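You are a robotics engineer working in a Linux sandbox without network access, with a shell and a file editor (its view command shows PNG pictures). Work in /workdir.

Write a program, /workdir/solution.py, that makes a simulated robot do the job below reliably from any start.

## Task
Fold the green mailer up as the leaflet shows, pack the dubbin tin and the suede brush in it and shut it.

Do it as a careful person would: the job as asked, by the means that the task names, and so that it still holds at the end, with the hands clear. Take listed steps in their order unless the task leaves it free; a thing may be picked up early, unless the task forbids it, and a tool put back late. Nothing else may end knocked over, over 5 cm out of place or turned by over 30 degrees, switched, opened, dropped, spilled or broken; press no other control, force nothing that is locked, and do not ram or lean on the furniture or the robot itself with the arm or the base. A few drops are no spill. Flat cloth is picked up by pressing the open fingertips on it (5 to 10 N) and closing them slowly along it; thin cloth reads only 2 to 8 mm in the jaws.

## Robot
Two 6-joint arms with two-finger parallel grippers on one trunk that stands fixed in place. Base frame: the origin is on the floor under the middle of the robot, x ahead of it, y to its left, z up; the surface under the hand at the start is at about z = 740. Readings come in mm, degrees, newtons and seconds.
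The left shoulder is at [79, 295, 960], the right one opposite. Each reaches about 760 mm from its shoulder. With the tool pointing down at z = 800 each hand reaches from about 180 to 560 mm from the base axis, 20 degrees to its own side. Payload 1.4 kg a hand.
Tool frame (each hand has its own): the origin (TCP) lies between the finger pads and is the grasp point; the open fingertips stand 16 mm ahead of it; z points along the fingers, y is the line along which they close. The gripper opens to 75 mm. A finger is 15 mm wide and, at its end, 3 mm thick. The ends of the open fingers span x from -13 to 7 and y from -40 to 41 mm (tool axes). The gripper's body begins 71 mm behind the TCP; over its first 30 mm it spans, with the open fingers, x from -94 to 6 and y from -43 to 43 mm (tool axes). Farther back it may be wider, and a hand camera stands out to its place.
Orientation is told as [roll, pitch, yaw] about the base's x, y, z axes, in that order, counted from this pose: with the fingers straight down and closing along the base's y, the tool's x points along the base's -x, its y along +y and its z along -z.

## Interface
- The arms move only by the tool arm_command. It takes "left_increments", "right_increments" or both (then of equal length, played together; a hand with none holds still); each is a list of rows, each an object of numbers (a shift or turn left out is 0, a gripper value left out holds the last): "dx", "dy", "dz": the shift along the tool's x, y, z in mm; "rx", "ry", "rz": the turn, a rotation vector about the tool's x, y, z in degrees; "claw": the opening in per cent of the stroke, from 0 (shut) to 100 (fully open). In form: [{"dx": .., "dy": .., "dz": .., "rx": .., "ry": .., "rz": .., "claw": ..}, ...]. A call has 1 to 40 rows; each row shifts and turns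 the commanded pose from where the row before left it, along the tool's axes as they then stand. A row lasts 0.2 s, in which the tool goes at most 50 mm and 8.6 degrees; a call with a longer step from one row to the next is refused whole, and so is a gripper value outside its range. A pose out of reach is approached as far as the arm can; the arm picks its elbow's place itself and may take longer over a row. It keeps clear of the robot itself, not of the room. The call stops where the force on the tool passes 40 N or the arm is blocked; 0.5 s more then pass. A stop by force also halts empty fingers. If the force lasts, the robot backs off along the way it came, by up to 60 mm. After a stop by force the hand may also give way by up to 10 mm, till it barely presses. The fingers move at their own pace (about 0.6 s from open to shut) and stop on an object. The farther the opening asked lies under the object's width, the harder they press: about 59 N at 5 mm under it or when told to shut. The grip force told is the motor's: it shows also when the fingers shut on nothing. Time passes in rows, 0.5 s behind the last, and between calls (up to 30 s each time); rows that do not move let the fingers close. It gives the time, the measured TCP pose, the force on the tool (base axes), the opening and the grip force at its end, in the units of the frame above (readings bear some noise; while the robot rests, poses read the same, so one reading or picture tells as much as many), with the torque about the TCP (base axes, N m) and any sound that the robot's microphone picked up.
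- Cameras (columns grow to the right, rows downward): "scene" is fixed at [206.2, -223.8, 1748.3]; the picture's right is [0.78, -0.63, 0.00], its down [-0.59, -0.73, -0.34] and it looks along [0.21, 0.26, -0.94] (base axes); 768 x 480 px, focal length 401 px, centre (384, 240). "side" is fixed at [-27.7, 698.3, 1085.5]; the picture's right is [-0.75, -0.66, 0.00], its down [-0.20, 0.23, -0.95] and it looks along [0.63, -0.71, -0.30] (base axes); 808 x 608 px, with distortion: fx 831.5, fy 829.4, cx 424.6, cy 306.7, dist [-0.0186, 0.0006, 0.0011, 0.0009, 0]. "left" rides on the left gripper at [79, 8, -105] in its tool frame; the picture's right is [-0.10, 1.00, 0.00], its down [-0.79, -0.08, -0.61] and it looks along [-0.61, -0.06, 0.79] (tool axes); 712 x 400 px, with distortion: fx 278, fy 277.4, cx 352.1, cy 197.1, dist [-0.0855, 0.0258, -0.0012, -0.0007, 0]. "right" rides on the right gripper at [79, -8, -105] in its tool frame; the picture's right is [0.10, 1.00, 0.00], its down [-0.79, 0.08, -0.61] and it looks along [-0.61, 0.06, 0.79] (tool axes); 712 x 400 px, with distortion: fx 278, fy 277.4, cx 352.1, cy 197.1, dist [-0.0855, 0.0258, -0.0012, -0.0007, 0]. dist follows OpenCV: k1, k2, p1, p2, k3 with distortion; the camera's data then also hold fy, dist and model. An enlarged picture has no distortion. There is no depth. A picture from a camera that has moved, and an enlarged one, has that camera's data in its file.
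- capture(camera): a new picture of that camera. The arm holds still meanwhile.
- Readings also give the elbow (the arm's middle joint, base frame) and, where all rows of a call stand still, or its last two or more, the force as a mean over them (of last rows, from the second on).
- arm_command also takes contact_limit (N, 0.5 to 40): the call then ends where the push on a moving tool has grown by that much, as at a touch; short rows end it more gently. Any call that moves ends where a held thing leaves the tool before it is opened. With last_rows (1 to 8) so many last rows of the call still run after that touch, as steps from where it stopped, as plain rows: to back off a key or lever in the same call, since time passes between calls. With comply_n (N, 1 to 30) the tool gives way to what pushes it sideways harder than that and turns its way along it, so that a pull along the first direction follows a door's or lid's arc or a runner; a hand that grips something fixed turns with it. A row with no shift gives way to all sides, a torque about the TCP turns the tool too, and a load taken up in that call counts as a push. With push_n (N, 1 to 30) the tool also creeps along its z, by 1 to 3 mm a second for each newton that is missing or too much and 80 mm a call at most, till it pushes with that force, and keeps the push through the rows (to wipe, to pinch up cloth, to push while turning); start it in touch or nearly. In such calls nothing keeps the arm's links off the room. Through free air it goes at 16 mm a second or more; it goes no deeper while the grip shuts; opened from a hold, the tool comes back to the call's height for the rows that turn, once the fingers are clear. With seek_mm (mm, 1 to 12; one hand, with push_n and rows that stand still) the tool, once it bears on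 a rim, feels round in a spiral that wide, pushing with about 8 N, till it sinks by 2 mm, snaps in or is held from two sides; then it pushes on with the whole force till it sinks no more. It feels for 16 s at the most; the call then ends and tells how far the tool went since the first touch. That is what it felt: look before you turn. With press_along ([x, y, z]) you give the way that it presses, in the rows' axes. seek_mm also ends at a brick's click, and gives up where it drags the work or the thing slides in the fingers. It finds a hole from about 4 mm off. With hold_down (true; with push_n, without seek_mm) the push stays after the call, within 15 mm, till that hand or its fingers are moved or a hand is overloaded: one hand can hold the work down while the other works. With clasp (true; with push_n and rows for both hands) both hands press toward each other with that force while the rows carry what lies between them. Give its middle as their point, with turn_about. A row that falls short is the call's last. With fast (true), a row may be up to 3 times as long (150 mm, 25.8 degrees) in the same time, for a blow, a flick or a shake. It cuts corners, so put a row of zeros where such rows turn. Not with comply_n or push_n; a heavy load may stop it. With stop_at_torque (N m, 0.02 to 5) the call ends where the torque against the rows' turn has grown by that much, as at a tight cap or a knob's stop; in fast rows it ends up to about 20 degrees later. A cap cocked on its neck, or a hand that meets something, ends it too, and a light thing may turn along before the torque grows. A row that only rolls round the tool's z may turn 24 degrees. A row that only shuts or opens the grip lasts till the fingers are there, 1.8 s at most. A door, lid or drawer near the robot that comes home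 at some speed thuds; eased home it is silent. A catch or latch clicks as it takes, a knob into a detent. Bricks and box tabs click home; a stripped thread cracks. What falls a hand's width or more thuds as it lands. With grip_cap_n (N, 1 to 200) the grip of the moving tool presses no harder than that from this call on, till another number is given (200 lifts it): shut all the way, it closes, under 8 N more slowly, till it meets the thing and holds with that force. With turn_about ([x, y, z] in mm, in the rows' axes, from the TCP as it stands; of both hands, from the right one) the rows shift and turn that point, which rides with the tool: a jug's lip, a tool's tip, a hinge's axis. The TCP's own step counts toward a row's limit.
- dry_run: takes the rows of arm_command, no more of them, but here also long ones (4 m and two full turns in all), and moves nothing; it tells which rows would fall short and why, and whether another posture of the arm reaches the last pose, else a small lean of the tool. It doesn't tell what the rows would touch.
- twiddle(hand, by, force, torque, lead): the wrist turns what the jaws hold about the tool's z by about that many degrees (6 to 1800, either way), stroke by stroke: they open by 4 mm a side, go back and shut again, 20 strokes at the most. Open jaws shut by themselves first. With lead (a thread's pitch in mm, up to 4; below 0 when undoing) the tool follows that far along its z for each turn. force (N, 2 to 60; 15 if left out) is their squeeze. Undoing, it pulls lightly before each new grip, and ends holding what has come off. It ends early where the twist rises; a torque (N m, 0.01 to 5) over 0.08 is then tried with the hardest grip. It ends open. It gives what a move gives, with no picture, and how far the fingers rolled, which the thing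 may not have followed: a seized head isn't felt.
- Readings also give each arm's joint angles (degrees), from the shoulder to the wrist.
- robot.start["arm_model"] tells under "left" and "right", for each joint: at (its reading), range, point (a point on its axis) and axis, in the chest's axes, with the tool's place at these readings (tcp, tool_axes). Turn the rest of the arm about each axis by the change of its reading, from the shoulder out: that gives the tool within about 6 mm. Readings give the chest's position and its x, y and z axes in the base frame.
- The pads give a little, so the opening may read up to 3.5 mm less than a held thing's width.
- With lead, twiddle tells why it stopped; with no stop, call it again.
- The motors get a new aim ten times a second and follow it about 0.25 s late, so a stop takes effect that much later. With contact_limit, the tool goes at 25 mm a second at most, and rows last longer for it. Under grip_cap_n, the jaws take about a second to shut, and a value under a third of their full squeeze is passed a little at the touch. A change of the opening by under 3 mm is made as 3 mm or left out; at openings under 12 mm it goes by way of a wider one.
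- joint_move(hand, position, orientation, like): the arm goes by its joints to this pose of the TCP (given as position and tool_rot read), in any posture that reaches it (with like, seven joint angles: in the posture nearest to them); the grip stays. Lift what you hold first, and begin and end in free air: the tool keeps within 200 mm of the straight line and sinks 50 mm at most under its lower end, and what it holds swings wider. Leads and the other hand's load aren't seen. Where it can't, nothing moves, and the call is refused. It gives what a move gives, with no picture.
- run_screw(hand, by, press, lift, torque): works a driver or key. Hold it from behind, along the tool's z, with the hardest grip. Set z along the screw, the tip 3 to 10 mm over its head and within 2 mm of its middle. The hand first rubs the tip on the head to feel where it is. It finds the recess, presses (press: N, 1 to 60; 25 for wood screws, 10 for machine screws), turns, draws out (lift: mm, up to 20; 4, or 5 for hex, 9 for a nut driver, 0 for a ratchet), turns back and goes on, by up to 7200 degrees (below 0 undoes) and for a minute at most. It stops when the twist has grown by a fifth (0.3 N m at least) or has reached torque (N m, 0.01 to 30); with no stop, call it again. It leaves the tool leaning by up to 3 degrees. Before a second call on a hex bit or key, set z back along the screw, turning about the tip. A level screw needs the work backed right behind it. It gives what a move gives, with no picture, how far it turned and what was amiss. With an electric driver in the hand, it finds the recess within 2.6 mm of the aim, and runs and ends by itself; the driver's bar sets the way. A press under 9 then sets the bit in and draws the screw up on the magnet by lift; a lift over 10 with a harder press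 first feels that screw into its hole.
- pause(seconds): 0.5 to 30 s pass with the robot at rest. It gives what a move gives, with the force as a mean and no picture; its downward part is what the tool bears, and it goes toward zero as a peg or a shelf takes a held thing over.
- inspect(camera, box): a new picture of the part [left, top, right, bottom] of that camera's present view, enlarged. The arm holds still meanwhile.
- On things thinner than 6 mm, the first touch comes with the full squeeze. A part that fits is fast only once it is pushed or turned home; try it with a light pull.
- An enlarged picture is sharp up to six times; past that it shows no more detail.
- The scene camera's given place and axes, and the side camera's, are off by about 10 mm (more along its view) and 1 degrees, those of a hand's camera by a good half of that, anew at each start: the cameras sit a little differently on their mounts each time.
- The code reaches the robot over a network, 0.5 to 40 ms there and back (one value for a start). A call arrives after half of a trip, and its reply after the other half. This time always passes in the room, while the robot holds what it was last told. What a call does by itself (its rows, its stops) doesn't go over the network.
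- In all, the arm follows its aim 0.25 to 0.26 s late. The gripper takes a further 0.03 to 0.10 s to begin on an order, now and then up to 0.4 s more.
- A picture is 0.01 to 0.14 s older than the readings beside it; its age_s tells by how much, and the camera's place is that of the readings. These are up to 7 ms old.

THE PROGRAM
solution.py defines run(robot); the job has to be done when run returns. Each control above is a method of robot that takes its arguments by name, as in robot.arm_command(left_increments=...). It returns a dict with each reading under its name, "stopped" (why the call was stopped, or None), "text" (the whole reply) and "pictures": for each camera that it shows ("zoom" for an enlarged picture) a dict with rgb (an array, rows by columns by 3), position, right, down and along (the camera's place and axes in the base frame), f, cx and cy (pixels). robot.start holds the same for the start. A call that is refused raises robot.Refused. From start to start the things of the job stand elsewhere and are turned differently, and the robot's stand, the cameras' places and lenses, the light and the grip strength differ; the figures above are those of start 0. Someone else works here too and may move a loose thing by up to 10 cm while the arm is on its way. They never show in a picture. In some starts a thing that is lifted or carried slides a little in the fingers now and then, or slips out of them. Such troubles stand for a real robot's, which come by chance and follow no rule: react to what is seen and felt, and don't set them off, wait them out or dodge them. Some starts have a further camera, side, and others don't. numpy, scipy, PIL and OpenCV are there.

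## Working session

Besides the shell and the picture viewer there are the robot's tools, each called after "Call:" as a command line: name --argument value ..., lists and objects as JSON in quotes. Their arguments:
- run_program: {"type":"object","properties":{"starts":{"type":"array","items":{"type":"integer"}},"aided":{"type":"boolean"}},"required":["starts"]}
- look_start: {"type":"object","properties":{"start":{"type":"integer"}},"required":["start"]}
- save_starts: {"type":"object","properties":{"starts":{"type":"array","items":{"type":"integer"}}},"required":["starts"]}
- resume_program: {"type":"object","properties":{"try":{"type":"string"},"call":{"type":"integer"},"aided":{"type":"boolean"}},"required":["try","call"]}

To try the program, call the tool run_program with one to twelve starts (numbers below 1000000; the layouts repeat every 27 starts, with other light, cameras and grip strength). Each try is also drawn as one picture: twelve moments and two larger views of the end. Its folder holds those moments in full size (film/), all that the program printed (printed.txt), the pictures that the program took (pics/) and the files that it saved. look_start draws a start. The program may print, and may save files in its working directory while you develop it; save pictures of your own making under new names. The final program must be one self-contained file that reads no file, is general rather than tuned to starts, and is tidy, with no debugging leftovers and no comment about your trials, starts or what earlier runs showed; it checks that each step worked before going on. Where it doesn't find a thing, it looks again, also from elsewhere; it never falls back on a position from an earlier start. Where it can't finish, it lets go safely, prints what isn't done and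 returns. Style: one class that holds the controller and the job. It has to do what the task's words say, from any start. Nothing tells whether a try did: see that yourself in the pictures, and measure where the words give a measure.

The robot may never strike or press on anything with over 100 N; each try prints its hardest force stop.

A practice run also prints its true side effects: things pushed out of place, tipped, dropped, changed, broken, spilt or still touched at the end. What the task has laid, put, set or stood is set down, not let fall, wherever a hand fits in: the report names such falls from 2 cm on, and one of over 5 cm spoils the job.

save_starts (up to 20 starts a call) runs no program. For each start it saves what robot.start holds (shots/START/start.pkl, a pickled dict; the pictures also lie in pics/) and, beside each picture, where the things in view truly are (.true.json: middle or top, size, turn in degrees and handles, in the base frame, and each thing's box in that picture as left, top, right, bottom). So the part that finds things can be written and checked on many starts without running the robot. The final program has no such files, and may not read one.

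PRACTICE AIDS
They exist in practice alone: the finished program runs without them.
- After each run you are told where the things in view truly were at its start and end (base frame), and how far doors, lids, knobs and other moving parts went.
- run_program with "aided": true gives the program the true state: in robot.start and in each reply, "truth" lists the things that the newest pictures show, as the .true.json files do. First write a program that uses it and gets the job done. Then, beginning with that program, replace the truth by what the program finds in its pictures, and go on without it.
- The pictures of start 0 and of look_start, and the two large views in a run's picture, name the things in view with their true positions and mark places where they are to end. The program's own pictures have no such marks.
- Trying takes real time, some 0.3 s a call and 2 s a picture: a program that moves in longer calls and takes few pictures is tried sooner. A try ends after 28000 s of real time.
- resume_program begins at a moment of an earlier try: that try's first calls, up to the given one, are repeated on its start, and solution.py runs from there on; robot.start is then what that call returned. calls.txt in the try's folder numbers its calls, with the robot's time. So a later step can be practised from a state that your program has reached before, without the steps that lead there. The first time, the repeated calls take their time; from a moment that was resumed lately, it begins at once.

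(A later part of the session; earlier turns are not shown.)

```bash
cd /workdir && cat src/c_model.py src/d_vision.py
```

```text
    # ------------------------------------------------------------ the mailer's shape

    def build_model(self):
        """Bounding planes of every panel, and sample points along the edges of both its faces."""
        planes, samples = [], []
        outlines = [outline.astype(np.float32) for *_, outline in PANELS.values()]
        for index, outline in enumerate(outlines):
            planes += [(index, 0, 0, 1, CARD, True), (index, 0, 0, -1, 0, True)]
            for a, b in zip(outline, np.roll(outline, -1, 0)):
                along = unit(b - a)
                out = np.array([along[1], -along[0]])
                beyond = tuple(map(float, (a + b) / 2 + out))
                crease = any(cv2.pointPolygonTest(other, beyond, False) > 0 for other in outlines)
                grown = out * CARD / 2 * crease
                planes.append((index, *out, 0, out @ (a + grown), crease))
                count = max(1, round(np.linalg.norm(b - a) / 8))
                for share in (np.arange(count) + 0.5) / count:
                    samples += [(index, *(a + (b - a) * share + grown), z, *along, 0) for z in (0, CARD)]
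        self.planes, self.samples = np.array(planes), np.array(samples)

    @staticmethod
    def panel_frames(state):
        """Turn and shift of every panel from the flat blank, given the creases' angles."""
        frames = {"base": (np.eye(3), np.zeros(3))}
        bends = turn([np.append(PANELS[name][2], 0) * state[slot] for name, slot in CREASES.items()])
        for name, bend in zip(CREASES, bends):
            rotation, shift = frames[PANELS[name][0]]
            pivot = np.append(PANELS[name][1], CARD / 2)
            frames[name] = (rotation @ bend, rotation @ (pivot - bend @ pivot) + shift)
        return frames

    def place_samples(self, state):
        """Points and directions of the edge samples, and the panels' planes, in the mailer's frame."""
        rotations, shifts = map(np.array, zip(*self.panel_frames(state).values()))
        own, of_plane = self.samples[:, 0].astype(int), self.planes[:, 0].astype(int)
        points = np.einsum("nij,nj->ni", rotations[own], self.samples[:, 1:4]) + shifts[own]
        tangents = np.einsum("nij,nj->ni", rotations[own], self.samples[:, 4:])
        normals = np.einsum("nij,nj->ni", rotations[of_plane], self.planes[:, 1:4])
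        return points, tangents, normals, self.planes[:, 4] + (normals * shifts[of_plane]).sum(1)

    def cast(self, eye, rays, normals, offsets):
        """For each ray: the panel that it meets first (or -1), and whether the spot is green."""
        slope = normals.astype(np.float32) @ rays.T.astype(np.float32) + np.float32(1e-9)
        depth = (offsets - normals @ eye).astype(np.float32)[:, None] / slope
        firsts = np.searchsorted(self.planes[:, 0], np.arange(len(PANELS)))
        entering = np.where(slope < 0, depth, np.float32(0))
        enter = np.maximum.reduceat(entering, firsts)
        leave = np.minimum.reduceat(np.where(slope > 0, depth, np.float32(np.inf)), firsts)
        enter[enter >= leave] = np.inf
        panel, nearest = enter.argmin(0), enter.min(0)
        green = (entering[self.planes[:, 5] > 0] == nearest).any(0)
        return np.where(np.isfinite(nearest), panel, -1), green

    def green_edges(self, view, state, panels=None):
        """Samples where the picture should pass from green to something else: index, pixel, way out."""
        eye, axes = self.camera_at_mailer(view, state)
        points, tangents, normals, offsets = self.place_samples(state)
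        pixels = self.project(view, eye, axes, points)
        along = self.project(view, eye, axes, points + tangents) - pixels
        across = along[:, ::-1] * (1, -1) / (np.linalg.norm(along, axis=1)[:, None] + 1e-9)
        usable = (self.pick(view["clear"], pixels) > 0.5) & ((points - eye) @ axes[:, 2] > 30)
        if panels is not None:
            usable &= np.isin(self.samples[:, 0], [list(PANELS).index(name) for name in panels])
        index = np.flatnonzero(usable)
        probes = np.vstack([pixels[index] + across[index] * step for step in (-0.8, 0.8)])
        panel, green = self.cast(eye, self.rays(view, axes, probes), normals, offsets)
        panel, green = panel.reshape(2, -1), green.reshape(2, -1)
        keep = (green[0] != green[1]) & (panel == self.samples[index, 0]).any(0)
        index, open_side = index[keep], (panel[:, keep] < 0).any(0)
        ways = across[index] * np.where(green[0, keep], 1, -1)[:, None]
        beyond = self.cast(eye, self.rays(view, axes, pixels[index] + 4 * ways), normals, offsets)[1]
        wide = ~(open_side & beyond)
        return index[wide], pixels[index[wide]], ways[wide]

    # ------------------------------------------------------------ pictures

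    def prepare(self, picture, side=0):
        """A picture without distortion, with its colour maps and the camera's place on its carrier."""
        f, cx, cy = picture["f"], picture["cx"], picture["cy"]
        rgb = np.ascontiguousarray(picture["rgb"])
        if picture.get("dist") is not None:
            lens = np.array([[f, 0, cx], [0, picture["fy"], cy], [0, 0, 1]])
            rgb = cv2.undistort(rgb, lens, np.array(picture["dist"]), None,
                                np.array([[f, 0, cx], [0, f, cy], [0, 0, 1]]))
        colour = cv2.GaussianBlur(rgb.astype(np.float32), (0, 0), 0.8) * self.gain[side]
        red, green, blue = colour.transpose(2, 0, 1)
        total, chroma = red + green + blue + 30, colour.max(2) - colour.min(2)
        grey = chroma < 0.2 * colour.max(2) + 3
        arm = cv2.morphologyEx(grey.astype(np.uint8), cv2.MORPH_OPEN, np.ones((7, 7), np.uint8))
        view = {"side": side, "f": f, "centre": np.array([cx, cy]), "colour": colour, "chroma": chroma,
                "green": np.clip(((green - np.maximum(red, blue)) / total - 0.045) / 0.05, -1, 1),
                "clear": 1 - cv2.dilate(arm, np.ones((5, 5), np.uint8)).astype(np.float32),
                "yellow": (green - blue) / total, "hue": (red - green) / (abs(red - blue) + 10)}
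        eye = np.array(picture["position"], float)
        axes = Rotation.from_matrix(np.stack([picture[key] for key in ("right", "down", "along")], 1)).as_matrix()
        if not side:
            return {**view, "carrier": (eye, np.eye(3)), "eye": np.zeros(3), "axes": axes}
        position, rotation = self.reading(side)
        view.update(carrier=(position + rotation @ TIP, rotation), axes=rotation.T @ axes,
                    eye=rotation.T @ (eye - position) - TIP + self.mount[side])
        inner = self.opening(side) / 2 - 2
        finger = np.array([(x, inner + y, z) for z, xs, thick in FINGER for x in xs for y in (0, thick + 4)])
        for part in (finger, finger * (1, -1, 1), np.array(PALM)):
            hull = cv2.convexHull(self.project(view, view["eye"], view["axes"], part).astype(np.int32))
            cv2.fillConvexPoly(view["clear"], hull, 0)
        return view

    def balance(self, side):
        """Take this camera's colour cast from the wood of the bench."""
        view = self.prepare(self.robot.start["pictures"][HANDS.get(side, "scene")], side)
        colours = np.dstack([self.top_view(view, band, (330, -330), (600, 380), CELL)
                             for band in cv2.split(view["colour"])])
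        red, green, blue = colours.transpose(2, 0, 1)
        wood = (red > 0.9 * green) & (green > 1.2 * blue)
        if wood.mean() > 0.05:
            self.gain[side] = np.float32(WOOD / np.median(colours[wood], 0))

    def capture(self, side=0):
        camera = HANDS.get(side, "scene")
        if side:
            self.wait(0.5)
        return self.prepare(self.robot.capture(camera=camera)["pictures"][camera], side)

    def enlarge(self, points, margin):
        """An enlarged scene picture round these points of the room."""
        eye, axes = self.camera(self.scene, self.state)
        pixels = self.project(self.scene, eye, axes, points)
        margin *= self.scene["f"] / (eye[2] - BENCH)
        size = np.array(self.scene["green"].shape[::-1])
        low, high = np.clip(pixels.min(0) - margin, 0, size - 40), np.clip(pixels.max(0) + margin, 40, size)
        reply = self.robot.inspect(camera="scene", box=[int(value) for value in (*low, *high)])
        return self.prepare(reply["pictures"]["zoom"])

    def camera(self, view, state):
        """Where the camera of this view is in the room."""
        side, (position, rotation), error = view["side"], view["carrier"], state[CAMERAS[view["side"]]]
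        if side:
            position, rotation = self.turn_joints(side, position, rotation, state[JOINTS[side]])
        true = rotation @ turn(error[:3])
        return position + rotation @ error[3:] + true @ view["eye"], true @ view["axes"]

    def camera_at_mailer(self, view, state):
        eye, axes = self.camera(view, state)
        back = spin(-state[2])
        return back @ (eye - (*state[:2], BENCH)), back @ axes

    @staticmethod
    def project(view, eye, axes, points):
        local = (points - eye) @ axes
        return view["centre"] + view["f"] * local[..., :2] / np.maximum(local[..., 2:], 1)

    @staticmethod
    def rays(view, axes, pixels):
        flat = (pixels - view["centre"]) / view["f"]
        return flat @ axes[:, :2].T + axes[:, 2]

    @staticmethod
    def pick(image, pixels):
        """The image's values at these pixels, 0 outside it."""
        if not pixels.size:
            return np.zeros(pixels.shape[:-1])
        grid = np.clip(pixels, -9, 9999).astype(np.float32).reshape(len(pixels), -1, 2)
        return cv2.remap(image, grid, None, cv2.INTER_LINEAR).reshape(pixels.shape[:-1])

    def top_view(self, view, image, low, high, cell, height=0):
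        """The image laid onto a level plane, as a grid indexed by x and y from the corner low."""
        xs, ys = np.meshgrid(*(np.arange(a, b, cell) for a, b in zip(low, high)), indexing="ij")
        points = np.stack([xs, ys, np.full(xs.shape, BENCH + height)], -1)
        return self.pick(image, self.project(view, *self.camera(view, self.state), points))

    def shadow(self, view, solids, centre, cell, height=0):
        """The convex solids as the camera sees them on a level plane, in a square grid round centre."""
        eye = self.camera(view, self.state)[0]
        outlines = [(eye + (solid - eye) * (BENCH + height - eye[2]) / (solid[:, 2:] - eye[2]))[:, :2] - centre
                    for solid in solids]
        half = int((max(abs(outline).max() for outline in outlines) + 14) / cell)
        mask = np.zeros((2 * half + 1, 2 * half + 1), np.uint8)
        for outline in outlines:
            corners = np.round((outline[:, ::-1] / cell + half) * 16).astype(np.int32)
            cv2.fillConvexPoly(mask, cv2.convexHull(corners), 1, shift=4)
        return mask

    @staticmethod
    def best_match(grid, mask, rim):
        """Contrast and cell of the place where the grid is highest on the mask and lowest round it."""
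        ring = cv2.dilate(mask, cv2.getStructuringElement(cv2.MORPH_ELLIPSE, (2 * rim + 1,) * 2)) - mask
        kernel = (mask / mask.sum() - ring / ring.sum()).astype(np.float32)
        contrast = cv2.filter2D(grid, -1, kernel, borderType=cv2.BORDER_CONSTANT)
        return contrast.max(), np.array(np.unravel_index(contrast.argmax(), contrast.shape))

    def calibrate_mount(self, side, view):
        """Shift the hand's camera on its mount so that the open fingertips lie where it sees them."""
        rays = []
        for tip in FINGERTIPS:
            column, row = self.project(view, view["eye"], view["axes"], tip).astype(int) - (30, 32)
            window = view["chroma"][row:row + 70, column:column + 60]
            dull = (window < 0.55 * np.percentile(window[:8], 20)).astype(np.uint8)
            labels = cv2.connectedComponents(cv2.morphologyEx(dull, cv2.MORPH_OPEN, np.ones((2, 2), np.uint8)))[1]
            rows, columns = np.nonzero(labels == np.bincount(labels[-1], labels[-1] > 0).argmax())
            peak = np.array([column + columns[rows <= rows.min() + 2].mean(), row + rows.min()])
            rays.append(self.rays(view, view["axes"], peak))
        depths = np.linalg.lstsq(np.stack([rays[0], -rays[1]], 1), FINGERTIPS[0] - FINGERTIPS[1], rcond=None)[0]
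        shift = FINGERTIPS.mean(0) - view["eye"] - depths @ rays / 2
        if np.linalg.norm(shift) > 18:
            return False
        self.mount[side] = self.mount[side] + shift
        view["eye"] = view["eye"] + shift
        return True

    # ------------------------------------------------------------ finding the mailer

    def edge_profiles(self, view, pixels, ways, steps):
        """From -1 to 1: how clearly green ends at these steps along each pixel's way out."""
        spots = pixels[:, None] + ways[:, None] * steps[:, None]
        inside, outside = (self.pick(view["green"], spots + ways[:, None] * step) for step in (-1.5, 1.5))
        return (inside - outside) / 2 * self.pick(view["clear"], spots)

    def agreement(self, view, state, slack=1.5, panels=None):
        """How many of the expected edges the picture shows, and how many are expected."""
        _, pixels, ways = self.green_edges(view, state, panels)
        strengths = self.edge_profiles(view, pixels, ways, np.arange(-slack, slack + 0.1))
        return np.clip(strengths.max(1, initial=0) / 0.6, 0, 1).sum(), len(pixels)

    def merit(self, view, state, slack):
        """How well the picture bears a state out, by the edges and by the green within the silhouette."""
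        shown, expected = self.agreement(view, state, slack)
        pixels = self.project(view, *self.camera_at_mailer(view, state), self.place_samples(state)[0])
        silhouette = np.zeros(view["green"].shape, np.uint8)
        for index in range(len(PANELS)):
            outline = np.round(pixels[self.samples[:, 0] == index]).astype(np.int32)
            cv2.fillConvexPoly(silhouette, cv2.convexHull(outline), 1)
        return shown - 0.45 * expected + np.vdot(view["green"] * view["clear"], silhouette) / 70

    def align(self, view, state, reaches, panels=None):
        """Draw the model's edges onto the picture's: the new state, and what is then known of it."""
        creases = [] if panels else list(CREASES.values())
        slots = np.r_[POSE, JOINTS.get(view["side"], []), CAMERAS[view["side"]], creases].astype(int)
        prior = information = np.linalg.inv(self.spread)
        for reach in reaches:
            index, pixels, ways = self.green_edges(view, state, panels)
            if len(index) < 12:
                break
            steps = np.arange(-reach, reach + 0.1, 0.5)
            profiles = self.edge_profiles(view, pixels, ways, steps)
            best = (profiles * (1 - 0.4 * abs(steps) / reach)).argmax(1)
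            peaks = np.maximum(profiles, 0) ** 2 * (abs(steps - steps[best, None]) <= 2)
            gaps, found = peaks @ steps / (peaks.sum(1) + 1e-9), peaks.max(1) > 0.16
            points = self.place_samples(state)[0][index]
            slopes = np.zeros((len(index), len(state)))
            for slot in slots:
                nudged = state + 0.01 * np.eye(len(state))[slot]
                moved = self.place_samples(nudged)[0][index] if slot in CREASES.values() else points
                shifted = self.project(view, *self.camera_at_mailer(view, nudged), moved)
                slopes[:, slot] = ((shifted - pixels) * ways).sum(1) / 0.01
            change = np.zeros(len(state))
            for width in (reach / 2, reach / 4, reach / 6, reach / 8):
                weights = found / (1 + ((gaps - slopes @ change) / max(1, width)) ** 2) / max(1.5, reach / 3) ** 2
                information = prior + slopes.T @ (slopes * weights[:, None])
                change = np.linalg.solve(information, slopes.T @ (weights * gaps) - prior @ (state - self.state))
            state = state + change
        return state, information

    def search_mailer(self, view, reach, swing):
        """The state with the mailer put where its silhouette best matches the green in the view."""
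        low, high = self.state[:2] - reach - 260, self.state[:2] + reach + 260
        grid = self.top_view(view, view["green"] * view["clear"], low, high, CELL)
        points = self.place_samples(self.state)[0]
        matches = []
        for yaw in self.state[2] + np.arange(-swing, swing + 1, 4):
            placed = points @ spin(yaw).T + (*self.state[:2], BENCH)
            solids = [placed[self.samples[:, 0] == index] for index in range(len(PANELS))]
            contrast, cell = self.best_match(grid, self.shadow(view, solids, self.state[:2], CELL), 3)
            matches.append((contrast, *(low + cell * CELL), yaw))
        return np.r_[max(matches)[1:], self.state[3:]]

    def scan_creases(self, view, state, names, slack):
        """The state with these creases at the angles that the picture bears out best."""
        slots, trials = [CREASES[name] for name in names], []
        spans = [(*SPANS[name.split()[-1]], len(names) * (3 if name in LONG_ARMED else 5)) for name in names]
        for angles in (state[slots], *product(*(np.arange(*span) for span in spans))):
            trial = state.copy()
            trial[slots] = angles
            trials.append((self.merit(view, trial, slack) - abs(trial - self.state)[slots].sum() / 25, trial))
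        return max(trials, key=lambda trial: trial[0])[1]

    def misfits(self, view):
        """The bent creases of those panels whose edges the picture does not show where they are expected."""
        index, pixels, ways = self.green_edges(view, self.state)
        missing = self.edge_profiles(view, pixels, ways, np.arange(-2.5, 2.6)).max(1, initial=0) < 0.3
        names = set()
        for number, (name, (parent, *_)) in enumerate(PANELS.items()):
            own = missing[self.samples[index, 0] == number]
            if own.sum() >= max(6, len(own) / 2):
                names |= {name, parent, name.replace("inner", "outer")}
        return names & self.bent

    def fit_mailer(self, view, unsure=(), search=None, thorough=False, enough=GOOD_FIT):
        """Update the state from a picture, trying the unsure creases over their spans.

        Gives the share of the expected edges that were found, or None where too few are in view.
        """
        loose = set()
        for name, (parent, *_) in PANELS.items():
            if name in unsure or parent in loose:
                loose.add(name)
        firm = [name for name in PANELS if name not in loose]
        deviations = self.random.multivariate_normal(np.zeros(len(self.state)), self.spread, 6)
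        deviations[:, list(CREASES.values())] = 0
        starts = [self.search_mailer(view, *search)] if search else []
        best = None
        for start in (*starts, self.state, *(self.state + deviations)):
            state = self.align(view, start, (24, 16, 10, 6, 3), firm)[0]
            shown, expected = self.agreement(view, state, 2.5, firm)
            if best is None or shown - 0.45 * expected > best[0]:
                best = shown - 0.45 * expected, state
            if shown > 0.85 * expected > 25:
                break
        state = best[1]
        worked = self.bent.intersection(unsure)
        singles = [(name,) for name in CREASES if name in worked and not name.endswith("top")]
        pairs = [pair for pair in CHAINS if thorough and set(pair) <= worked]
        for slack, groups in ((4.5, pairs), (3.5, singles), (2.5, singles)):
            for names in groups:
                state = self.scan_creases(view, state, names, slack)
        state, information = self.align(view, state, (8, 5, 3, 3))
        shown, expected = self.agreement(view, state)
        if expected < 25:
            return None
        if shown > enough * expected:
            self.state, self.spread = state, np.linalg.inv(information)
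        return shown / expected

    def doubt(self, slots, amount):
        """Widen the uncertainty of these entries of the state."""
        slots = np.arange(len(self.state))[slots]
        self.spread[slots, slots] += np.square(amount)

    def doubt_hand(self, side, tip, rotation, angle, distance):
        """Widen the uncertainty of an arm's joints, by what turns and shifts its fingertips this much in this pose."""
        axes, pivots = self.joints(side, tip, rotation)
        effects = np.hstack([axes / angle, np.radians(np.cross(axes, tip - pivots)) / distance])
        self.spread[JOINTS[side], JOINTS[side]] += np.linalg.inv(effects @ effects.T)

    # ------------------------------------------------------------ finding the things and the free bench

    def colour_of(self, view, name):
        """From -1 to 1: how much each pixel looks like the tin, the brush or the bench."""
        yellow, hue = view["yellow"], view["hue"]
        wood = (yellow > 0.06) & (hue > 0.05) & (hue < 0.6)
        if wood.mean() > 0.15 or view["side"] not in self.wood:
            self.wood[view["side"]] = np.median(yellow[wood]), np.median(hue[wood])
        wood_yellow, wood_hue = self.wood[view["side"]]
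        dull = np.clip((0.55 * wood_yellow - yellow) / 0.02, -1, 1)
        if name == "tin":
            return np.where(dull > 0, dull * np.clip(0.4 - yellow / 0.06, 0.1, 1), dull).astype(np.float32)
        redder = np.clip(18 * (hue - wood_hue) / (1 - wood_hue) - 1.5, -1, 1)
        if name == "brush":
            beech = np.minimum(redder, (wood_hue + 0.3 - hue) / 0.04).clip(-1)
            return np.where(dull > 0, -0.3, beech).astype(np.float32)
        lit = np.sign(view["colour"][..., 1] - 0.4 * WOOD[1])
        return np.min([-dull, -redder, lit, (hue - wood_hue + 0.1) / 0.03], 0).clip(-1).astype(np.float32)

    def find_thing(self, view, name, centre, reach, floor=0):
        """Contrast and pose of the best match for the tin or the brush within reach of centre."""
        image = self.colour_of(view, name)
        if name == "tin":
            return self.find_shape(view, image, *THINGS[name], [0], centre, reach, floor)
        return max((self.find_shape(view, image, *shape, range(0, 180, 9), centre, reach, floor)
                    for shape in (THINGS[name], TIPPED_BRUSH)), key=lambda match: match[0])

    def find_shape(self, view, image, outline, heights, yaws, centre, reach, floor):
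        """Contrast and pose of the best match for an upright prism, first on a coarse grid and then on a fine one."""
        height = floor + np.mean(heights)
        for cell in (3.0, 1.0):
            low = np.array(centre[:2]) - reach - 100
            grid = self.top_view(view, image, low, low + 2 * (reach + 100), cell, height)
            matches = []
            for yaw in yaws:
                solid = np.array([(*corner, floor + z) for corner in outline for z in heights]) @ spin(yaw).T
                mask = self.shadow(view, [solid + (*centre[:2], BENCH)], centre[:2], cell, height)
                contrast, place = self.best_match(grid, mask, round(7 / cell))
                matches.append((contrast, *(low + place * cell), yaw))
            contrast, *centre = max(matches)
            yaws, reach = centre[2] + np.arange(-8, 9, 2) if len(yaws) > 1 else yaws, 15
        return contrast, np.array(centre)

    def note_bench(self, view):
        """Add the bare wood that this view shows to the map of the bench."""
        wood = self.top_view(view, self.colour_of(view, "bench"), *ROOM, CELL) > 0
        eye = self.camera(view, self.state)[0]
        self.bare |= wood & (np.linalg.norm(self.cells - eye[:2], axis=-1) < 1.3 * (eye[2] - BENCH))
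```

```bash
cd /workdir && cat src/e_survey.py src/f_place.py
```

```text
    # ------------------------------------------------------------ keeping track

    def angle(self, name, side=None):
        return self.state[CREASES[crease(name, side)]]

    def ajar(self):
        """How far the lid stands open."""
        return 180 - self.angle("back") - self.angle("lid")

    def disturb(self, *names, side=None):
        """Note that these creases are about to be bent."""
        self.unsure |= {crease(name, side) for name in names} - self.locked
        self.bent |= self.unsure

    def expect(self, angles, side=None):
        """Note where these creases should have come to rest, for the next survey to start from."""
        for name, angle in angles.items():
            self.state[CREASES[crease(name, side)]] = angle

    def lock(self, angles, side=None):
        """Note that the tabs now hold these creases at these angles."""
        self.expect(angles, side)
        self.locked |= {crease(name, side) for name in angles}
        self.bent, self.last_bent = self.bent - self.locked, self.last_bent - self.locked
        slots = [CREASES[name] for name in self.locked]
        self.spread[slots] = self.spread[:, slots] = 0
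        self.doubt(slots, 0.3)

    def in_room(self, points, pose=None):
        pose = self.state if pose is None else pose
        return np.asarray(points, float) @ spin(pose[2]).T + (*pose[:2], BENCH)

    def in_mailer(self, pose):
        return spin(-self.state[2]) @ (pose - self.state[POSE])

    def clear_hands(self):
        for side in sorted(self.busy, key=lambda side: -self.reading(side)[0][2]):
            self.retire(side)

    def survey(self):
        """Find the mailer's place and folds in the scene camera."""
        self.clear_hands()
        self.last_bent = set(self.unsure or self.last_bent)
        self.doubt(POSE, (10, 10, 5))
        self.doubt([CREASES[name] for name in self.bent], 2)
        for margin, search in ((60, (30, 20)), (130, (130, 60)), (300, (300, 180))):
            view = self.enlarge(self.in_room(self.place_samples(self.state)[0]), margin)
            for thorough in (False, True):
                self.doubt([CREASES[name] for name in self.unsure], 10)
                fit = self.fit_mailer(view, self.unsure, search, thorough) or 0
                self.unsure = self.misfits(view) if fit > GOOD_FIT else set(self.bent)
                if not self.unsure:
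                    break
            if fit > GOOD_FIT:
                self.unsure = set()
                return
            self.doubt(POSE, (margin, margin, 30))
        raise LookupError("the mailer cannot be made out")

    def glance(self, side):
        """Set this hand against the mailer from where it now is, and check that the mailer is as it was."""
        view, state, spread = self.capture(side), self.state.copy(), self.spread
        bent = self.unsure | self.last_bent
        for play, unsure, enough in ((1, (), GOOD_FIT), (1, bent, GOOD_FIT + 0.03), (3, bent, 0.8), (1, (), 0.45)):
            self.spread = spread.copy()
            self.doubt(POSE, (1.5, 1.5, 0.7))
            self.doubt([CREASES[name] for name in unsure], 8)
            self.doubt_hand(side, *view["carrier"], 0.25 * play, 0.7 * play)
            fit = self.fit_mailer(view, unsure, thorough=True, enough=enough)
            if fit is None or fit > enough:
                break
        self.use_frame(self.state, self.mirror)
        refolded = any(abs(self.angle(name) - state[CREASES[name]]) > 20 for name in unsure)
        if (refolded or fit is not None and fit <= enough) and self.tries[self.goal] < 3:
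            raise RuntimeError("the mailer is not as it was")
        return view

    def review_lid(self):
        """Find the box again, and see from close by how far its lid stands open; from above, that hardly shows."""
        self.clear_hands()
        self.doubt(POSE, (10, 10, 5))
        self.fit_mailer(self.enlarge(self.in_room(self.place_samples(self.state)[0]), 130), (), (110, 24), enough=0.4)
        self.use_frame(self.state)
        self.fly(1, [(0, -120, 180), (0, -90, 135)], tuck_hand(20), 0)
        view, self.last_bent = self.capture(1), {"lid", "tuck"}
        self.doubt(POSE, (2, 2, 1))
        self.doubt([CREASES[name] for name in self.last_bent], 10)
        self.doubt_hand(1, *view["carrier"], 0.25, 0.7)
        self.fit_mailer(view, self.last_bent, thorough=True, enough=0.45)
        self.clear_hands()

    def spot(self, name):
        """Find the tin or the brush: where it last was, else anywhere, else from other places of the arms."""
        if name in self.things:
            last = self.things[name]
            view = self.enlarge(np.array([(*last[:2], BENCH)]), 150)
            contrast, pose = self.find_thing(view, name, last, 90)
            if contrast > SIGHTED:
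                self.things[name] = pose
                return
        for place in (None, (240, 480), (420, 170), (430, 430)):
            views = [self.scene] if place is None and name not in self.things else []
            if place:
                for side in HANDS:
                    self.place_arm(side, np.array([place[0], -side * place[1], 215.0]))
                    self.busy.add(side)
                    views.append(self.capture(side))
            contrast, pose = max((self.find_thing(view, name, (500, 0), 400) for view in (*views, self.capture())),
                                 key=lambda match: match[0])
            if contrast > SIGHTED:
                self.things[name] = pose
                return
        raise LookupError(f"the {name} cannot be found")

    def check_packed(self, name):
        """Look where a thing has come to lie; in the box, it is done with."""
        self.spot(name)
        if (abs(self.in_mailer(self.things[name])[:2]) < (82, 52)).all():
            del self.things[name]

    def get_bearings(self):
        """Find the blank, tie all three cameras to it, and map the bench."""
        for side in CAMERAS:
            self.balance(side)
        self.scene = self.prepare(self.robot.start["pictures"]["scene"])
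        views = [self.scene]
        for side in HANDS:
            self.jaws(side, 75)
            self.place_arm(side, np.array([310.0, -400.0 * side, 215.0]))
        views.append(self.capture())
        if not any((self.fit_mailer(view, search=(300, 180)) or 0) > GOOD_FIT for view in views[::-1]):
            raise LookupError("the mailer cannot be found")
        self.survey()
        for side in HANDS:
            for back in (50, 110, 0):
                centre = self.in_room(BLANK_CENTRE)
                place = (np.clip(centre[0] - back, 290, 430), -side * np.clip(70 - side * centre[1], 10, 250), 150)
                self.use_frame((0, 0, 0))
                self.fly(side, place, lean(0, 0, 180))
                view = self.capture(side)
                if self.calibrate_mount(side, view) and (self.fit_mailer(view) or 0) > GOOD_FIT:
                    break
                self.survey()
            self.retire(side)
            views += [view, self.capture(side)]
        self.survey()
        for name in THINGS:
            self.spot(name)
        self.map_bench(views)

    def map_bench(self, views):
        """The bench's edges, the room on it, and the places where the mailer is worked on."""
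        for view in views:
            self.note_bench(view)
        bare = cv2.morphologyEx(self.bare.astype(np.uint8), cv2.MORPH_OPEN, np.ones((5, 5), np.uint8))
        xs, ys = self.cells[..., 0], self.cells[..., 1]
        movable = np.zeros_like(bare)
        solids = [self.in_room(np.c_[outline, outline[:, 0] * 0]) for *_, outline in PANELS.values()]
        solids += [self.in_room(np.c_[THINGS[name][0], THINGS[name][0][:, 0] * 0], pose)
                   for name, pose in self.things.items()]
        for solid in solids:
            cv2.fillConvexPoly(movable, np.round((solid[:, :2] - ROOM[0]) / CELL).astype(np.int32)[:, ::-1], 1)
        top, step = (bare | movable).astype(float), np.repeat([1, -1], 8)
        self.edge = xs[np.convolve(top[:90, abs(ys[0]) < 280].mean(1), step, "same").argmax(), 0]
        near = (xs[:, 0] > self.edge) & (xs[:, 0] < self.edge + 260)
        self.end = ys[0, np.where(ys[0] > 200, np.convolve(top[near].mean(0), step, "same"), 0).argmin()]
        free = bare | cv2.dilate(movable, np.ones((11, 11), np.uint8)) | (xs < self.edge + 16) | (ys > self.end - 16)
        free = cv2.morphologyEx(free, cv2.MORPH_CLOSE, np.ones((9, 9), np.uint8))
        self.room = cv2.distanceTransform(free, cv2.DIST_L2, 5) * CELL
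        blocked = free == 0
        back = xs[blocked & (abs(ys) < 150) & (xs > self.edge + 150)].min(initial=900)
        x = min(max(420, self.edge + 100), max(back - BLANK_RADIUS - 20, self.edge + 100))
        right = ys[blocked & (abs(xs - x) < 110) & (ys < -100)].max(initial=-600)
        self.hub = np.array([x, np.clip((self.end + right) / 2, -50, 50)])
        self.desk = np.array([445.0, self.hub[1]])
        x = max(x, np.clip(back - 200, 350, 410))
        places = {1: (x, max(0, right + 405), 180), -1: (x, min(0, self.end - 280), 0)}
        self.lead = min(HANDS, key=lambda side: abs(wrap(places[side][2] - self.state[2]))
                        + 20 * side + 999 * (abs(places[side][1]) > 115))
        self.berth = np.array(places[self.lead])

    def clearance(self, points):
        """How far these points lie from what must stay where it is."""
        return self.pick(self.room, ((points[..., :2] - ROOM[0]) / CELL)[..., ::-1].reshape(-1, 1, 2)).reshape(
            points.shape[:-1])

    def from_brink(self, points):
        return np.minimum(points[..., 0] - self.edge, self.end - points[..., 1])

    def twist(self, side, points, rotations):
        """How far the hand's camera is turned from facing the shoulder."""
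        home, camera = self.shoulder(side)[:2] - points[..., :2], rotations[..., 0]
        return abs(wrap(np.degrees(np.arctan2(home[..., 1], home[..., 0]) - np.arctan2(camera[..., 1], camera[..., 0]))))

    def can_work(self, side, points, rotations, stretch=0):
        """Whether the hand can be at these points of the bench without meeting the shoulder or the trunk."""
        tips = np.concatenate([points[..., :2], points[..., :1] * 0 + BENCH + 10], -1)
        clear = (tips + rotations @ (100, 0, -150))[..., 0] > self.chest[0] + 170
        clear &= (self.posture(side, tips, rotations)[0] > REACH[0] + 23) & (self.twist(side, tips, rotations) < 95)
        return clear & (self.overreach(side, tips, rotations) < stretch)

    # ------------------------------------------------------------ the tin and the brush

    def out_of_the_way(self, points):
        """How far these points lie outside the area that the mailer and the hands at work sweep."""
        def beside(start, end, radius):
            along = np.subtract(end, start)
            share = np.clip((points - start) @ along / (along @ along + 1), 0, 1)
            return np.linalg.norm(points - start - share[..., None] * along, axis=-1) - radius

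        gaps = [beside(self.desk + (0, 120), self.desk - (0, 120), 125), beside(self.desk, self.desk, 200)]
        if self.angle("back") < 55:
            gaps.append(beside(self.berth[:2], self.berth[:2] - (0, 170 * self.lead), 125))
            gaps.append(beside(self.berth[:2], self.desk, 200))
        if self.angle("lid") < 4 > self.angle("back") and not self.at(self.berth, 30, 14):
            gaps.append(beside(self.in_room(BLANK_CENTRE)[:2], self.hub, BLANK_RADIUS))
        return np.min(gaps, 0)

    def grip_ways(self, side, name, points, yaw, tilt):
        """Headings in which the hand might lean to take a thing at these points, and how awkward each is."""
        ways = np.arange(0, 360, 15) if name == "tin" or yaw is None else yaw + np.array([0, 180])
        rotations, points = np.array([lean(way, tilt, way) for way in ways]), points[..., None, :]
        box = self.state[:2] if self.angle("back") > 20 else self.desk
        fit = np.linalg.norm(points + (rotations @ (80, 0, -120))[:, :2] - box, axis=-1) > 160
        fit &= self.can_work(side, points, rotations, 0 if yaw is None else 40)
        strain = self.twist(side, points, rotations) + 45 * ~self.can_work(side, points, rotations)
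        return ways, np.where(fit, strain, np.inf)

    def parking(self, name):
        """The best pose in which to leave a thing, and by how much that beats where it is."""
        pose, size = self.things[name], THINGS[name][0][:, 0].max()
        side = 1 if pose[1] < self.hub[1] else -1
        points = np.vstack([self.cells[::2, ::2].reshape(-1, 2), pose[:2]])
        ways, strain = self.grip_ways(side, name, points - (25, 0), None, GRIP_TILT)
        strain = np.maximum(strain, self.grip_ways(side, name, points + (0, 20 * side), None, GRIP_TILT)[1])
        seen = self.project(self.scene, *self.camera(self.scene, self.state), np.c_[points, points[:, 0] * 0 + BENCH])
        seen = self.pick(np.ones_like(self.scene["green"]), seen[:, None] + [(-35, -35), (35, 35)]).min(1)
        worth = np.minimum(self.out_of_the_way(points) - size, 25) + 15 * seen
        here = worth[-1] - 40 * np.isinf(self.grip_ways(side, name, pose[:2], pose[2], GRIP_TILT)[1].min())
        fit = (self.clearance(points) > size + 22) & (self.from_brink(points) > size + 18) & (strain.min(1) < 70)
        fit &= -side * (points[:, 1] - self.hub[1]) > 100
        for other in self.things.values():
            fit &= (other is pose) | (np.linalg.norm(points - other[:2], axis=1) > 130)
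        worth = np.where(fit, worth - np.linalg.norm(points - pose[:2], axis=1) / 50, -np.inf)
        best = worth.argmax()
        return np.r_[points[best], ways[strain[best].argmin()]], worth[best] - here

    def sight(self, side, name, floor):
        """Where this hand's camera sees a thing, in a frame that has its origin where the thing should be.

        If it is missed twice at a place where the scene camera keeps finding it, the scene camera is believed.
        """
        contrast, seen = self.find_thing(self.capture(side), name, self.things[name], 40, floor)
        x, y, _ = self.basis.T @ (seen - self.things[name])
        if contrast > CONFIRMED and abs(x) < 20 and abs(y) < 25:
            return x, y
        missed, self.missed = self.missed, self.things[name][:2]
        if np.linalg.norm(self.missed - missed) > 8:
            raise RuntimeError(f"the {name} is not where it was")
        return 0, 0

    def take(self, side, name, tilts):
        """Pick a thing up; the frame is then the thing's, with the hand leaning toward its -y."""
        pose = self.things[name]
        for tilt in tilts:
            ways, strain = self.grip_ways(side, name, pose[:2], pose[2], tilt)
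            if np.isfinite(strain.min()):
                break
        else:
            return False
        self.use_frame((*pose[:2], ways[strain.argmin()] + 90))
        self.fly(side, [(0, -35, 170), (0, -35, 75)], wall_hand(0, tilt), 75)
        x, y = self.sight(side, name, 0)
        floor = self.touch(side, x, y, start=40) - 3
        self.fly(side, [(x, y, floor + 40), (x, y - 25, floor + 65)])
        x, y = self.sight(side, name, floor)
        self.fly(side, [(x, y + 4, floor + 36), (x, y + 4, floor + 10)])
        self.grip(side, 25, *WIDTHS[name])
        self.shift(side, UP * 32, step=12)
        return True

    def set_down(self, side, name, floor):
        """Lower what the hand holds until it stands."""
        self.check_grip(side, *WIDTHS[name])
        for limit in (4, 7):
            self.move(side, (*self.aim(side)[:2], floor - 4), step=3, contact_limit=limit)
            if self.tip(side)[2] < floor + 17:
                break

    def park(self, name):
        """Set a thing down where it is out of the way and easy to take again."""
        pose = self.parking(name)[0]
        side = 1 if self.things[name][1] < self.hub[1] else -1
        if not self.take(side, name, (GRIP_TILT, 30, 18, 5)):
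            self.draw_near(side, name)
            return
        rotation, height = self.attitude(side), self.aim(side)[2]
        self.use_frame((*pose[:2], pose[2] + 90))
        self.move(side, (0, 4, height), rotation, step=22, rest=2)
        self.things[name] = pose
        self.move(side, (0, 4, 24), step=8)
        self.set_down(side, name, 0)
        self.jaws(side, 75)
        self.shift(side, UP * 70)

    def draw_near(self, side, name):
        """Hook the shut fingers behind a thing that is too far to grip, and pull it toward the shoulder."""
        pose = self.things[name]
        home = self.shoulder(side)[:2] - pose[:2]
        way = np.degrees(np.arctan2(home[1], home[0]))
        self.use_frame((*pose[:2], way))
        skew, depth = (wrap(pose[2] + 90 - way, 180), 17) if name == "brush" else (0, 27)
        if abs(skew) > 62:
            skew, depth = wrap(skew + 90, 180), 47
        hook = UP * 9 - heading(skew) * depth - (26, 0, 0)
        rotation = self.within_reach(side, hook, lean(0, 25, 90 * side))
        self.fly(side, [hook + (120, 0, 140), hook + UP * 45], rotation, 0)
        pull = 130 * heading(skew * 0.6)
        self.move(side, [hook, hook + pull], rotation, step=7, rest=2)
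        self.shift(side, UP * 70)
        self.things[name] = pose + self.basis @ pull * 0.8

    def pack(self, name):
        """Lower a thing into the box, the brush slantwise for the sake of room, and stow it."""
        side = 1 if self.things[name][1] < self.state[1] else -1
        if not self.take(side, name, (GRIP_TILT,)):
            self.park(name)
            return
        self.use_frame(self.state, side)
        x, slant = (18 * side, spin(56)) if name == "brush" else (STOWAGE[name][0] * side, spin(0))
        entry, start = (x, 0, 0) + slant @ (0, 4, 0), self.aim(side)
        self.move(side, (max(start[0], 200), *start[1:]), step=22)
        self.move(side, [(200, -30, start[2]), (165, -30, 80)], wall_hand(0, GRIP_TILT), step=22, rest=2)
        self.glance(side)
        self.fly(side, [(x + 30, -15, 80), entry + UP * 76], slant @ wall_hand(0, GRIP_TILT))
        self.things[name] = self.in_room((x * side, 0, 0)) * (1, 1, 0)
        if self.move(side, entry + UP * 24, step=5, contact_limit=7) and self.tip(side)[2] > 34:
            self.move(side, entry + UP * 24, step=5, contact_limit=10)
        self.stow(side, name)
        self.move(side, (190, -30, 150))

    def stow(self, side, name):
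        """Carry the thing in the hand low over the box's floor to the back wall, and leave it there."""
        x, y = STOWAGE[name]
        x *= self.mirror
        self.move(side, [(x, 4, 21), (x, y, 19)], wall_hand(0, GRIP_TILT), step=5, rest=2)
        self.set_down(side, name, CARD)
        self.jaws(side, self.opening(side) + 12)
        self.move(side, [self.aim(side) + (0, -10, 40), (x, -30, 110)])

    def seat_brush(self):
        """Stow the brush again.  It creeps while the box is slid, and the tuck flap needs the gap in front of it."""
        self.use_frame(self.state)
        self.fly(1, [(25, -110, 160), (25, -25, 100)], wall_hand(0, GRIP_TILT), 50)
        contrast, seen = self.find_thing(self.glance(1), "brush", self.in_room((25, 0, 0)), 30, CARD)
        if contrast < CONFIRMED:
            raise RuntimeError("the brush cannot be made out")
        x, _, slant = self.in_mailer(seen)
        slant = spin(wrap(slant + 90, 180))
        spot = (x, 0, 0) + slant @ (0, 4, 0)
        self.fly(1, [spot + UP * 70, spot + UP * 40], slant @ wall_hand(0, GRIP_TILT))
        self.move(1, spot + UP * 13, step=4, contact_limit=8)
        self.grip(1, 25, *WIDTHS["brush"])
        self.shift(1, UP * 8, step=4)
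        self.stow(1, "brush")
        self.brush_seated = True

    # ------------------------------------------------------------ placing the mailer

    def at(self, pose, distance, angle):
        return np.linalg.norm(self.state[:2] - pose[:2]) < distance and abs(wrap(self.state[2] - pose[2])) < angle

    def has_room(self, pose, tips=()):
        """Whether the flat blank can lie in this pose, and a fingertip be at these points."""
        card = self.in_room(OUTLINE, pose)
        points = np.vstack([card, *tips])[:, :2]
        return (self.from_brink(self.in_room(BLANK_CENTRE, pose)) > 60 and self.clearance(card).min() > 12
                and all(np.linalg.norm(points - thing[:2], axis=1).min() > 45 for thing in self.things.values())
                and all(self.from_brink(tip) > 18 and self.clearance(tip[None]) > 50 for tip in tips))

    def pushing_hand(self, side, path, ways):
        """A turn of the hand that can follow the path.  Pushing away from its camera, it would ride over an edge."""
        for camera in 180 + side * np.array([0, 20, -20, 40, -40, 60, -60, 80, -80, 100]):
            rotation = bench_hand(path.mean(0), camera)
            if (ways @ heading(camera) > 0.05).all() and self.can_work(side, path, rotation, 10).all():
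                return rotation
        return None

    def plan_push(self, start, angle):
        """The best push that turns the blank from this pose toward this angle: its worth, and how to make it."""
        best = -np.inf, None
        for (spot, way), half, side in product(PUSHES, HANDS, HANDS):
            spot, way = np.multiply(spot, (half, 1, 1)), np.multiply(way, (half, 1, 1))
            arm = np.cross(spot - BLANK_CENTRE, way)[2]
            if arm * angle < 0:
                continue
            pivot = BLANK_CENTRE + np.cross(UP, way) * BLANK_GYRATION ** 2 / arm
            path = self.in_room([spot - way * 20], start)
            for swing in np.sign(angle) * np.arange(0, min(abs(angle), 50) + 2, 4):
                pose = np.r_[self.in_room(pivot - spin(swing) @ pivot, start)[:2], start[2] + swing]
                path = np.vstack([path, self.in_room(spot, pose)])
                rotation = self.pushing_hand(side, path, np.array([spin(start[2]) @ way, spin(pose[2]) @ way]))
                if rotation is None or not self.has_room(pose, path[[0, -1]]):
                    break
                astray = np.linalg.norm(self.in_room(BLANK_CENTRE, pose)[:2] - self.hub)
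                worth = abs(swing) - astray / 15 - abs(path[0, 1] + 200 * side) / 100
                if abs(swing) >= min(abs(angle) - 6, 16) and worth > best[0]:
                    best = worth, (side, rotation, path - UP * BENCH, pose)
        return best

    def slide(self, side, path, force, pose):
        """Take the fingertip along the path while it presses down, make up for its lag, and lift it."""
        options = {"step": 9, "rest": 2, "push_n": force}
        self.move(side, path, press_along=self.downward(side), **options)
        self.shift(side, (path[-1] - self.tip(side)) * (1, 1, 0), press_along=self.downward(side), **options)
        self.state[POSE] = pose
        self.doubt(POSE, (20, 20, 10))
        self.lift(side, UP * 70)

    def turn_blank(self, side, rotation, path, pose):
        """Turn the flat blank by pushing its edge with a fingertip that slides on the bench."""
        self.use_frame((0, 0, 0))
        self.fly(side, [path[0] + UP * 170, path[0] + UP * 70], rotation, 0)
        self.glance(side)
        self.use_frame((0, 0, 0))
        self.slide(side, path[1:] + UP * self.touch(side, *path[0, :2]), 3, pose)

    def drag_blank(self, goal):
        """Slide the mailer to this place, with a fingertip pressed on its base; it slips by about a sixth."""
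        start = self.in_room((0, 20, -BENCH))
        way = np.r_[goal[:2] - self.state[:2], 0]
        side = 1 if start[1] + way[1] / 2 < 0 else -1
        camera = 180 + side * np.clip(420 - min(start[0], start[0] + way[0]), 0, 70)
        self.use_frame((0, 0, 0))
        self.fly(side, [start + UP * 200, start + UP * 70], bench_hand(start + way / 2, camera), 0)
        self.glance(side)
        self.use_frame((0, 0, 0))
        end = start + UP * self.touch(side, *start[:2], CARD) + 1.17 * way + 5 * unit(way)
        self.shift(side, UP * 0, rest=3, push_n=8, press_along=self.downward(side))
        self.slide(side, [end], 8, (*goal[:2], self.state[2]))

    def grip_lid(self, side):
        """Take the tuck flap and the top of the lid together, and hold the lid leaning a little forward."""
        def spot(along):
            turned, shift = self.panel_frames(self.state)["lid"]
            return turned @ (10, 206.1 + along, CARD / 2) + shift

        mirror = self.mirror
        self.use_frame(self.state, side)
        rotation = tuck_hand(np.clip(99 - self.ajar(), -15, 40), 0, 25)
        self.fly(side, [spot(66) + (60, -6, 15), spot(66) + (30, -6, 0)], rotation, 60)
        self.glance(side)
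        self.disturb("lid", "back")
        self.move(side, [spot(58) + (25, -4, 0), spot(10) + (4, -3, 0), spot(-16)], rotation, step=10)
        self.steer(side, on_tuck(82, 0, -16) + (10, 0, 0), tuck_hand(9, 0, 25), tries=3)
        self.grip(side, 50, 1.5, 7)
        self.use_frame(self.state, mirror)

    def drop_lid(self, side):
        self.jaws(side, 44)
        self.shift(side, (32 * side * self.mirror, -10, 72))

    def swing_box(self, goal):
        """Slide the standing box to this pose, holding it by its lid."""
        angle = wrap(goal[2] - self.state[2])
        middle = wrap(self.state[2] + angle / 2 + 90)
        side = -np.sign(middle).astype(int) if abs(middle) > 12 else 1 if self.state[1] + goal[1] < 0 else -1
        self.use_frame(self.state)
        self.grip_lid(side)
        way, spot, rotation = self.basis.T @ ((*goal[:2], BENCH) - self.origin), self.tip(side), self.attitude(side)
        shares = np.linspace(0, 1, int(abs(angle) / 6 + np.linalg.norm(way) / 15) + 3)[1:]
        self.move(side, [way * share + spin(angle * share) @ spot + UP for share in shares],
                  [spin(angle * share) @ rotation for share in shares], rest=2)
        self.state[POSE] = *goal[:2], self.state[2] + angle
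        self.use_frame(self.state)
        self.drop_lid(side)
```

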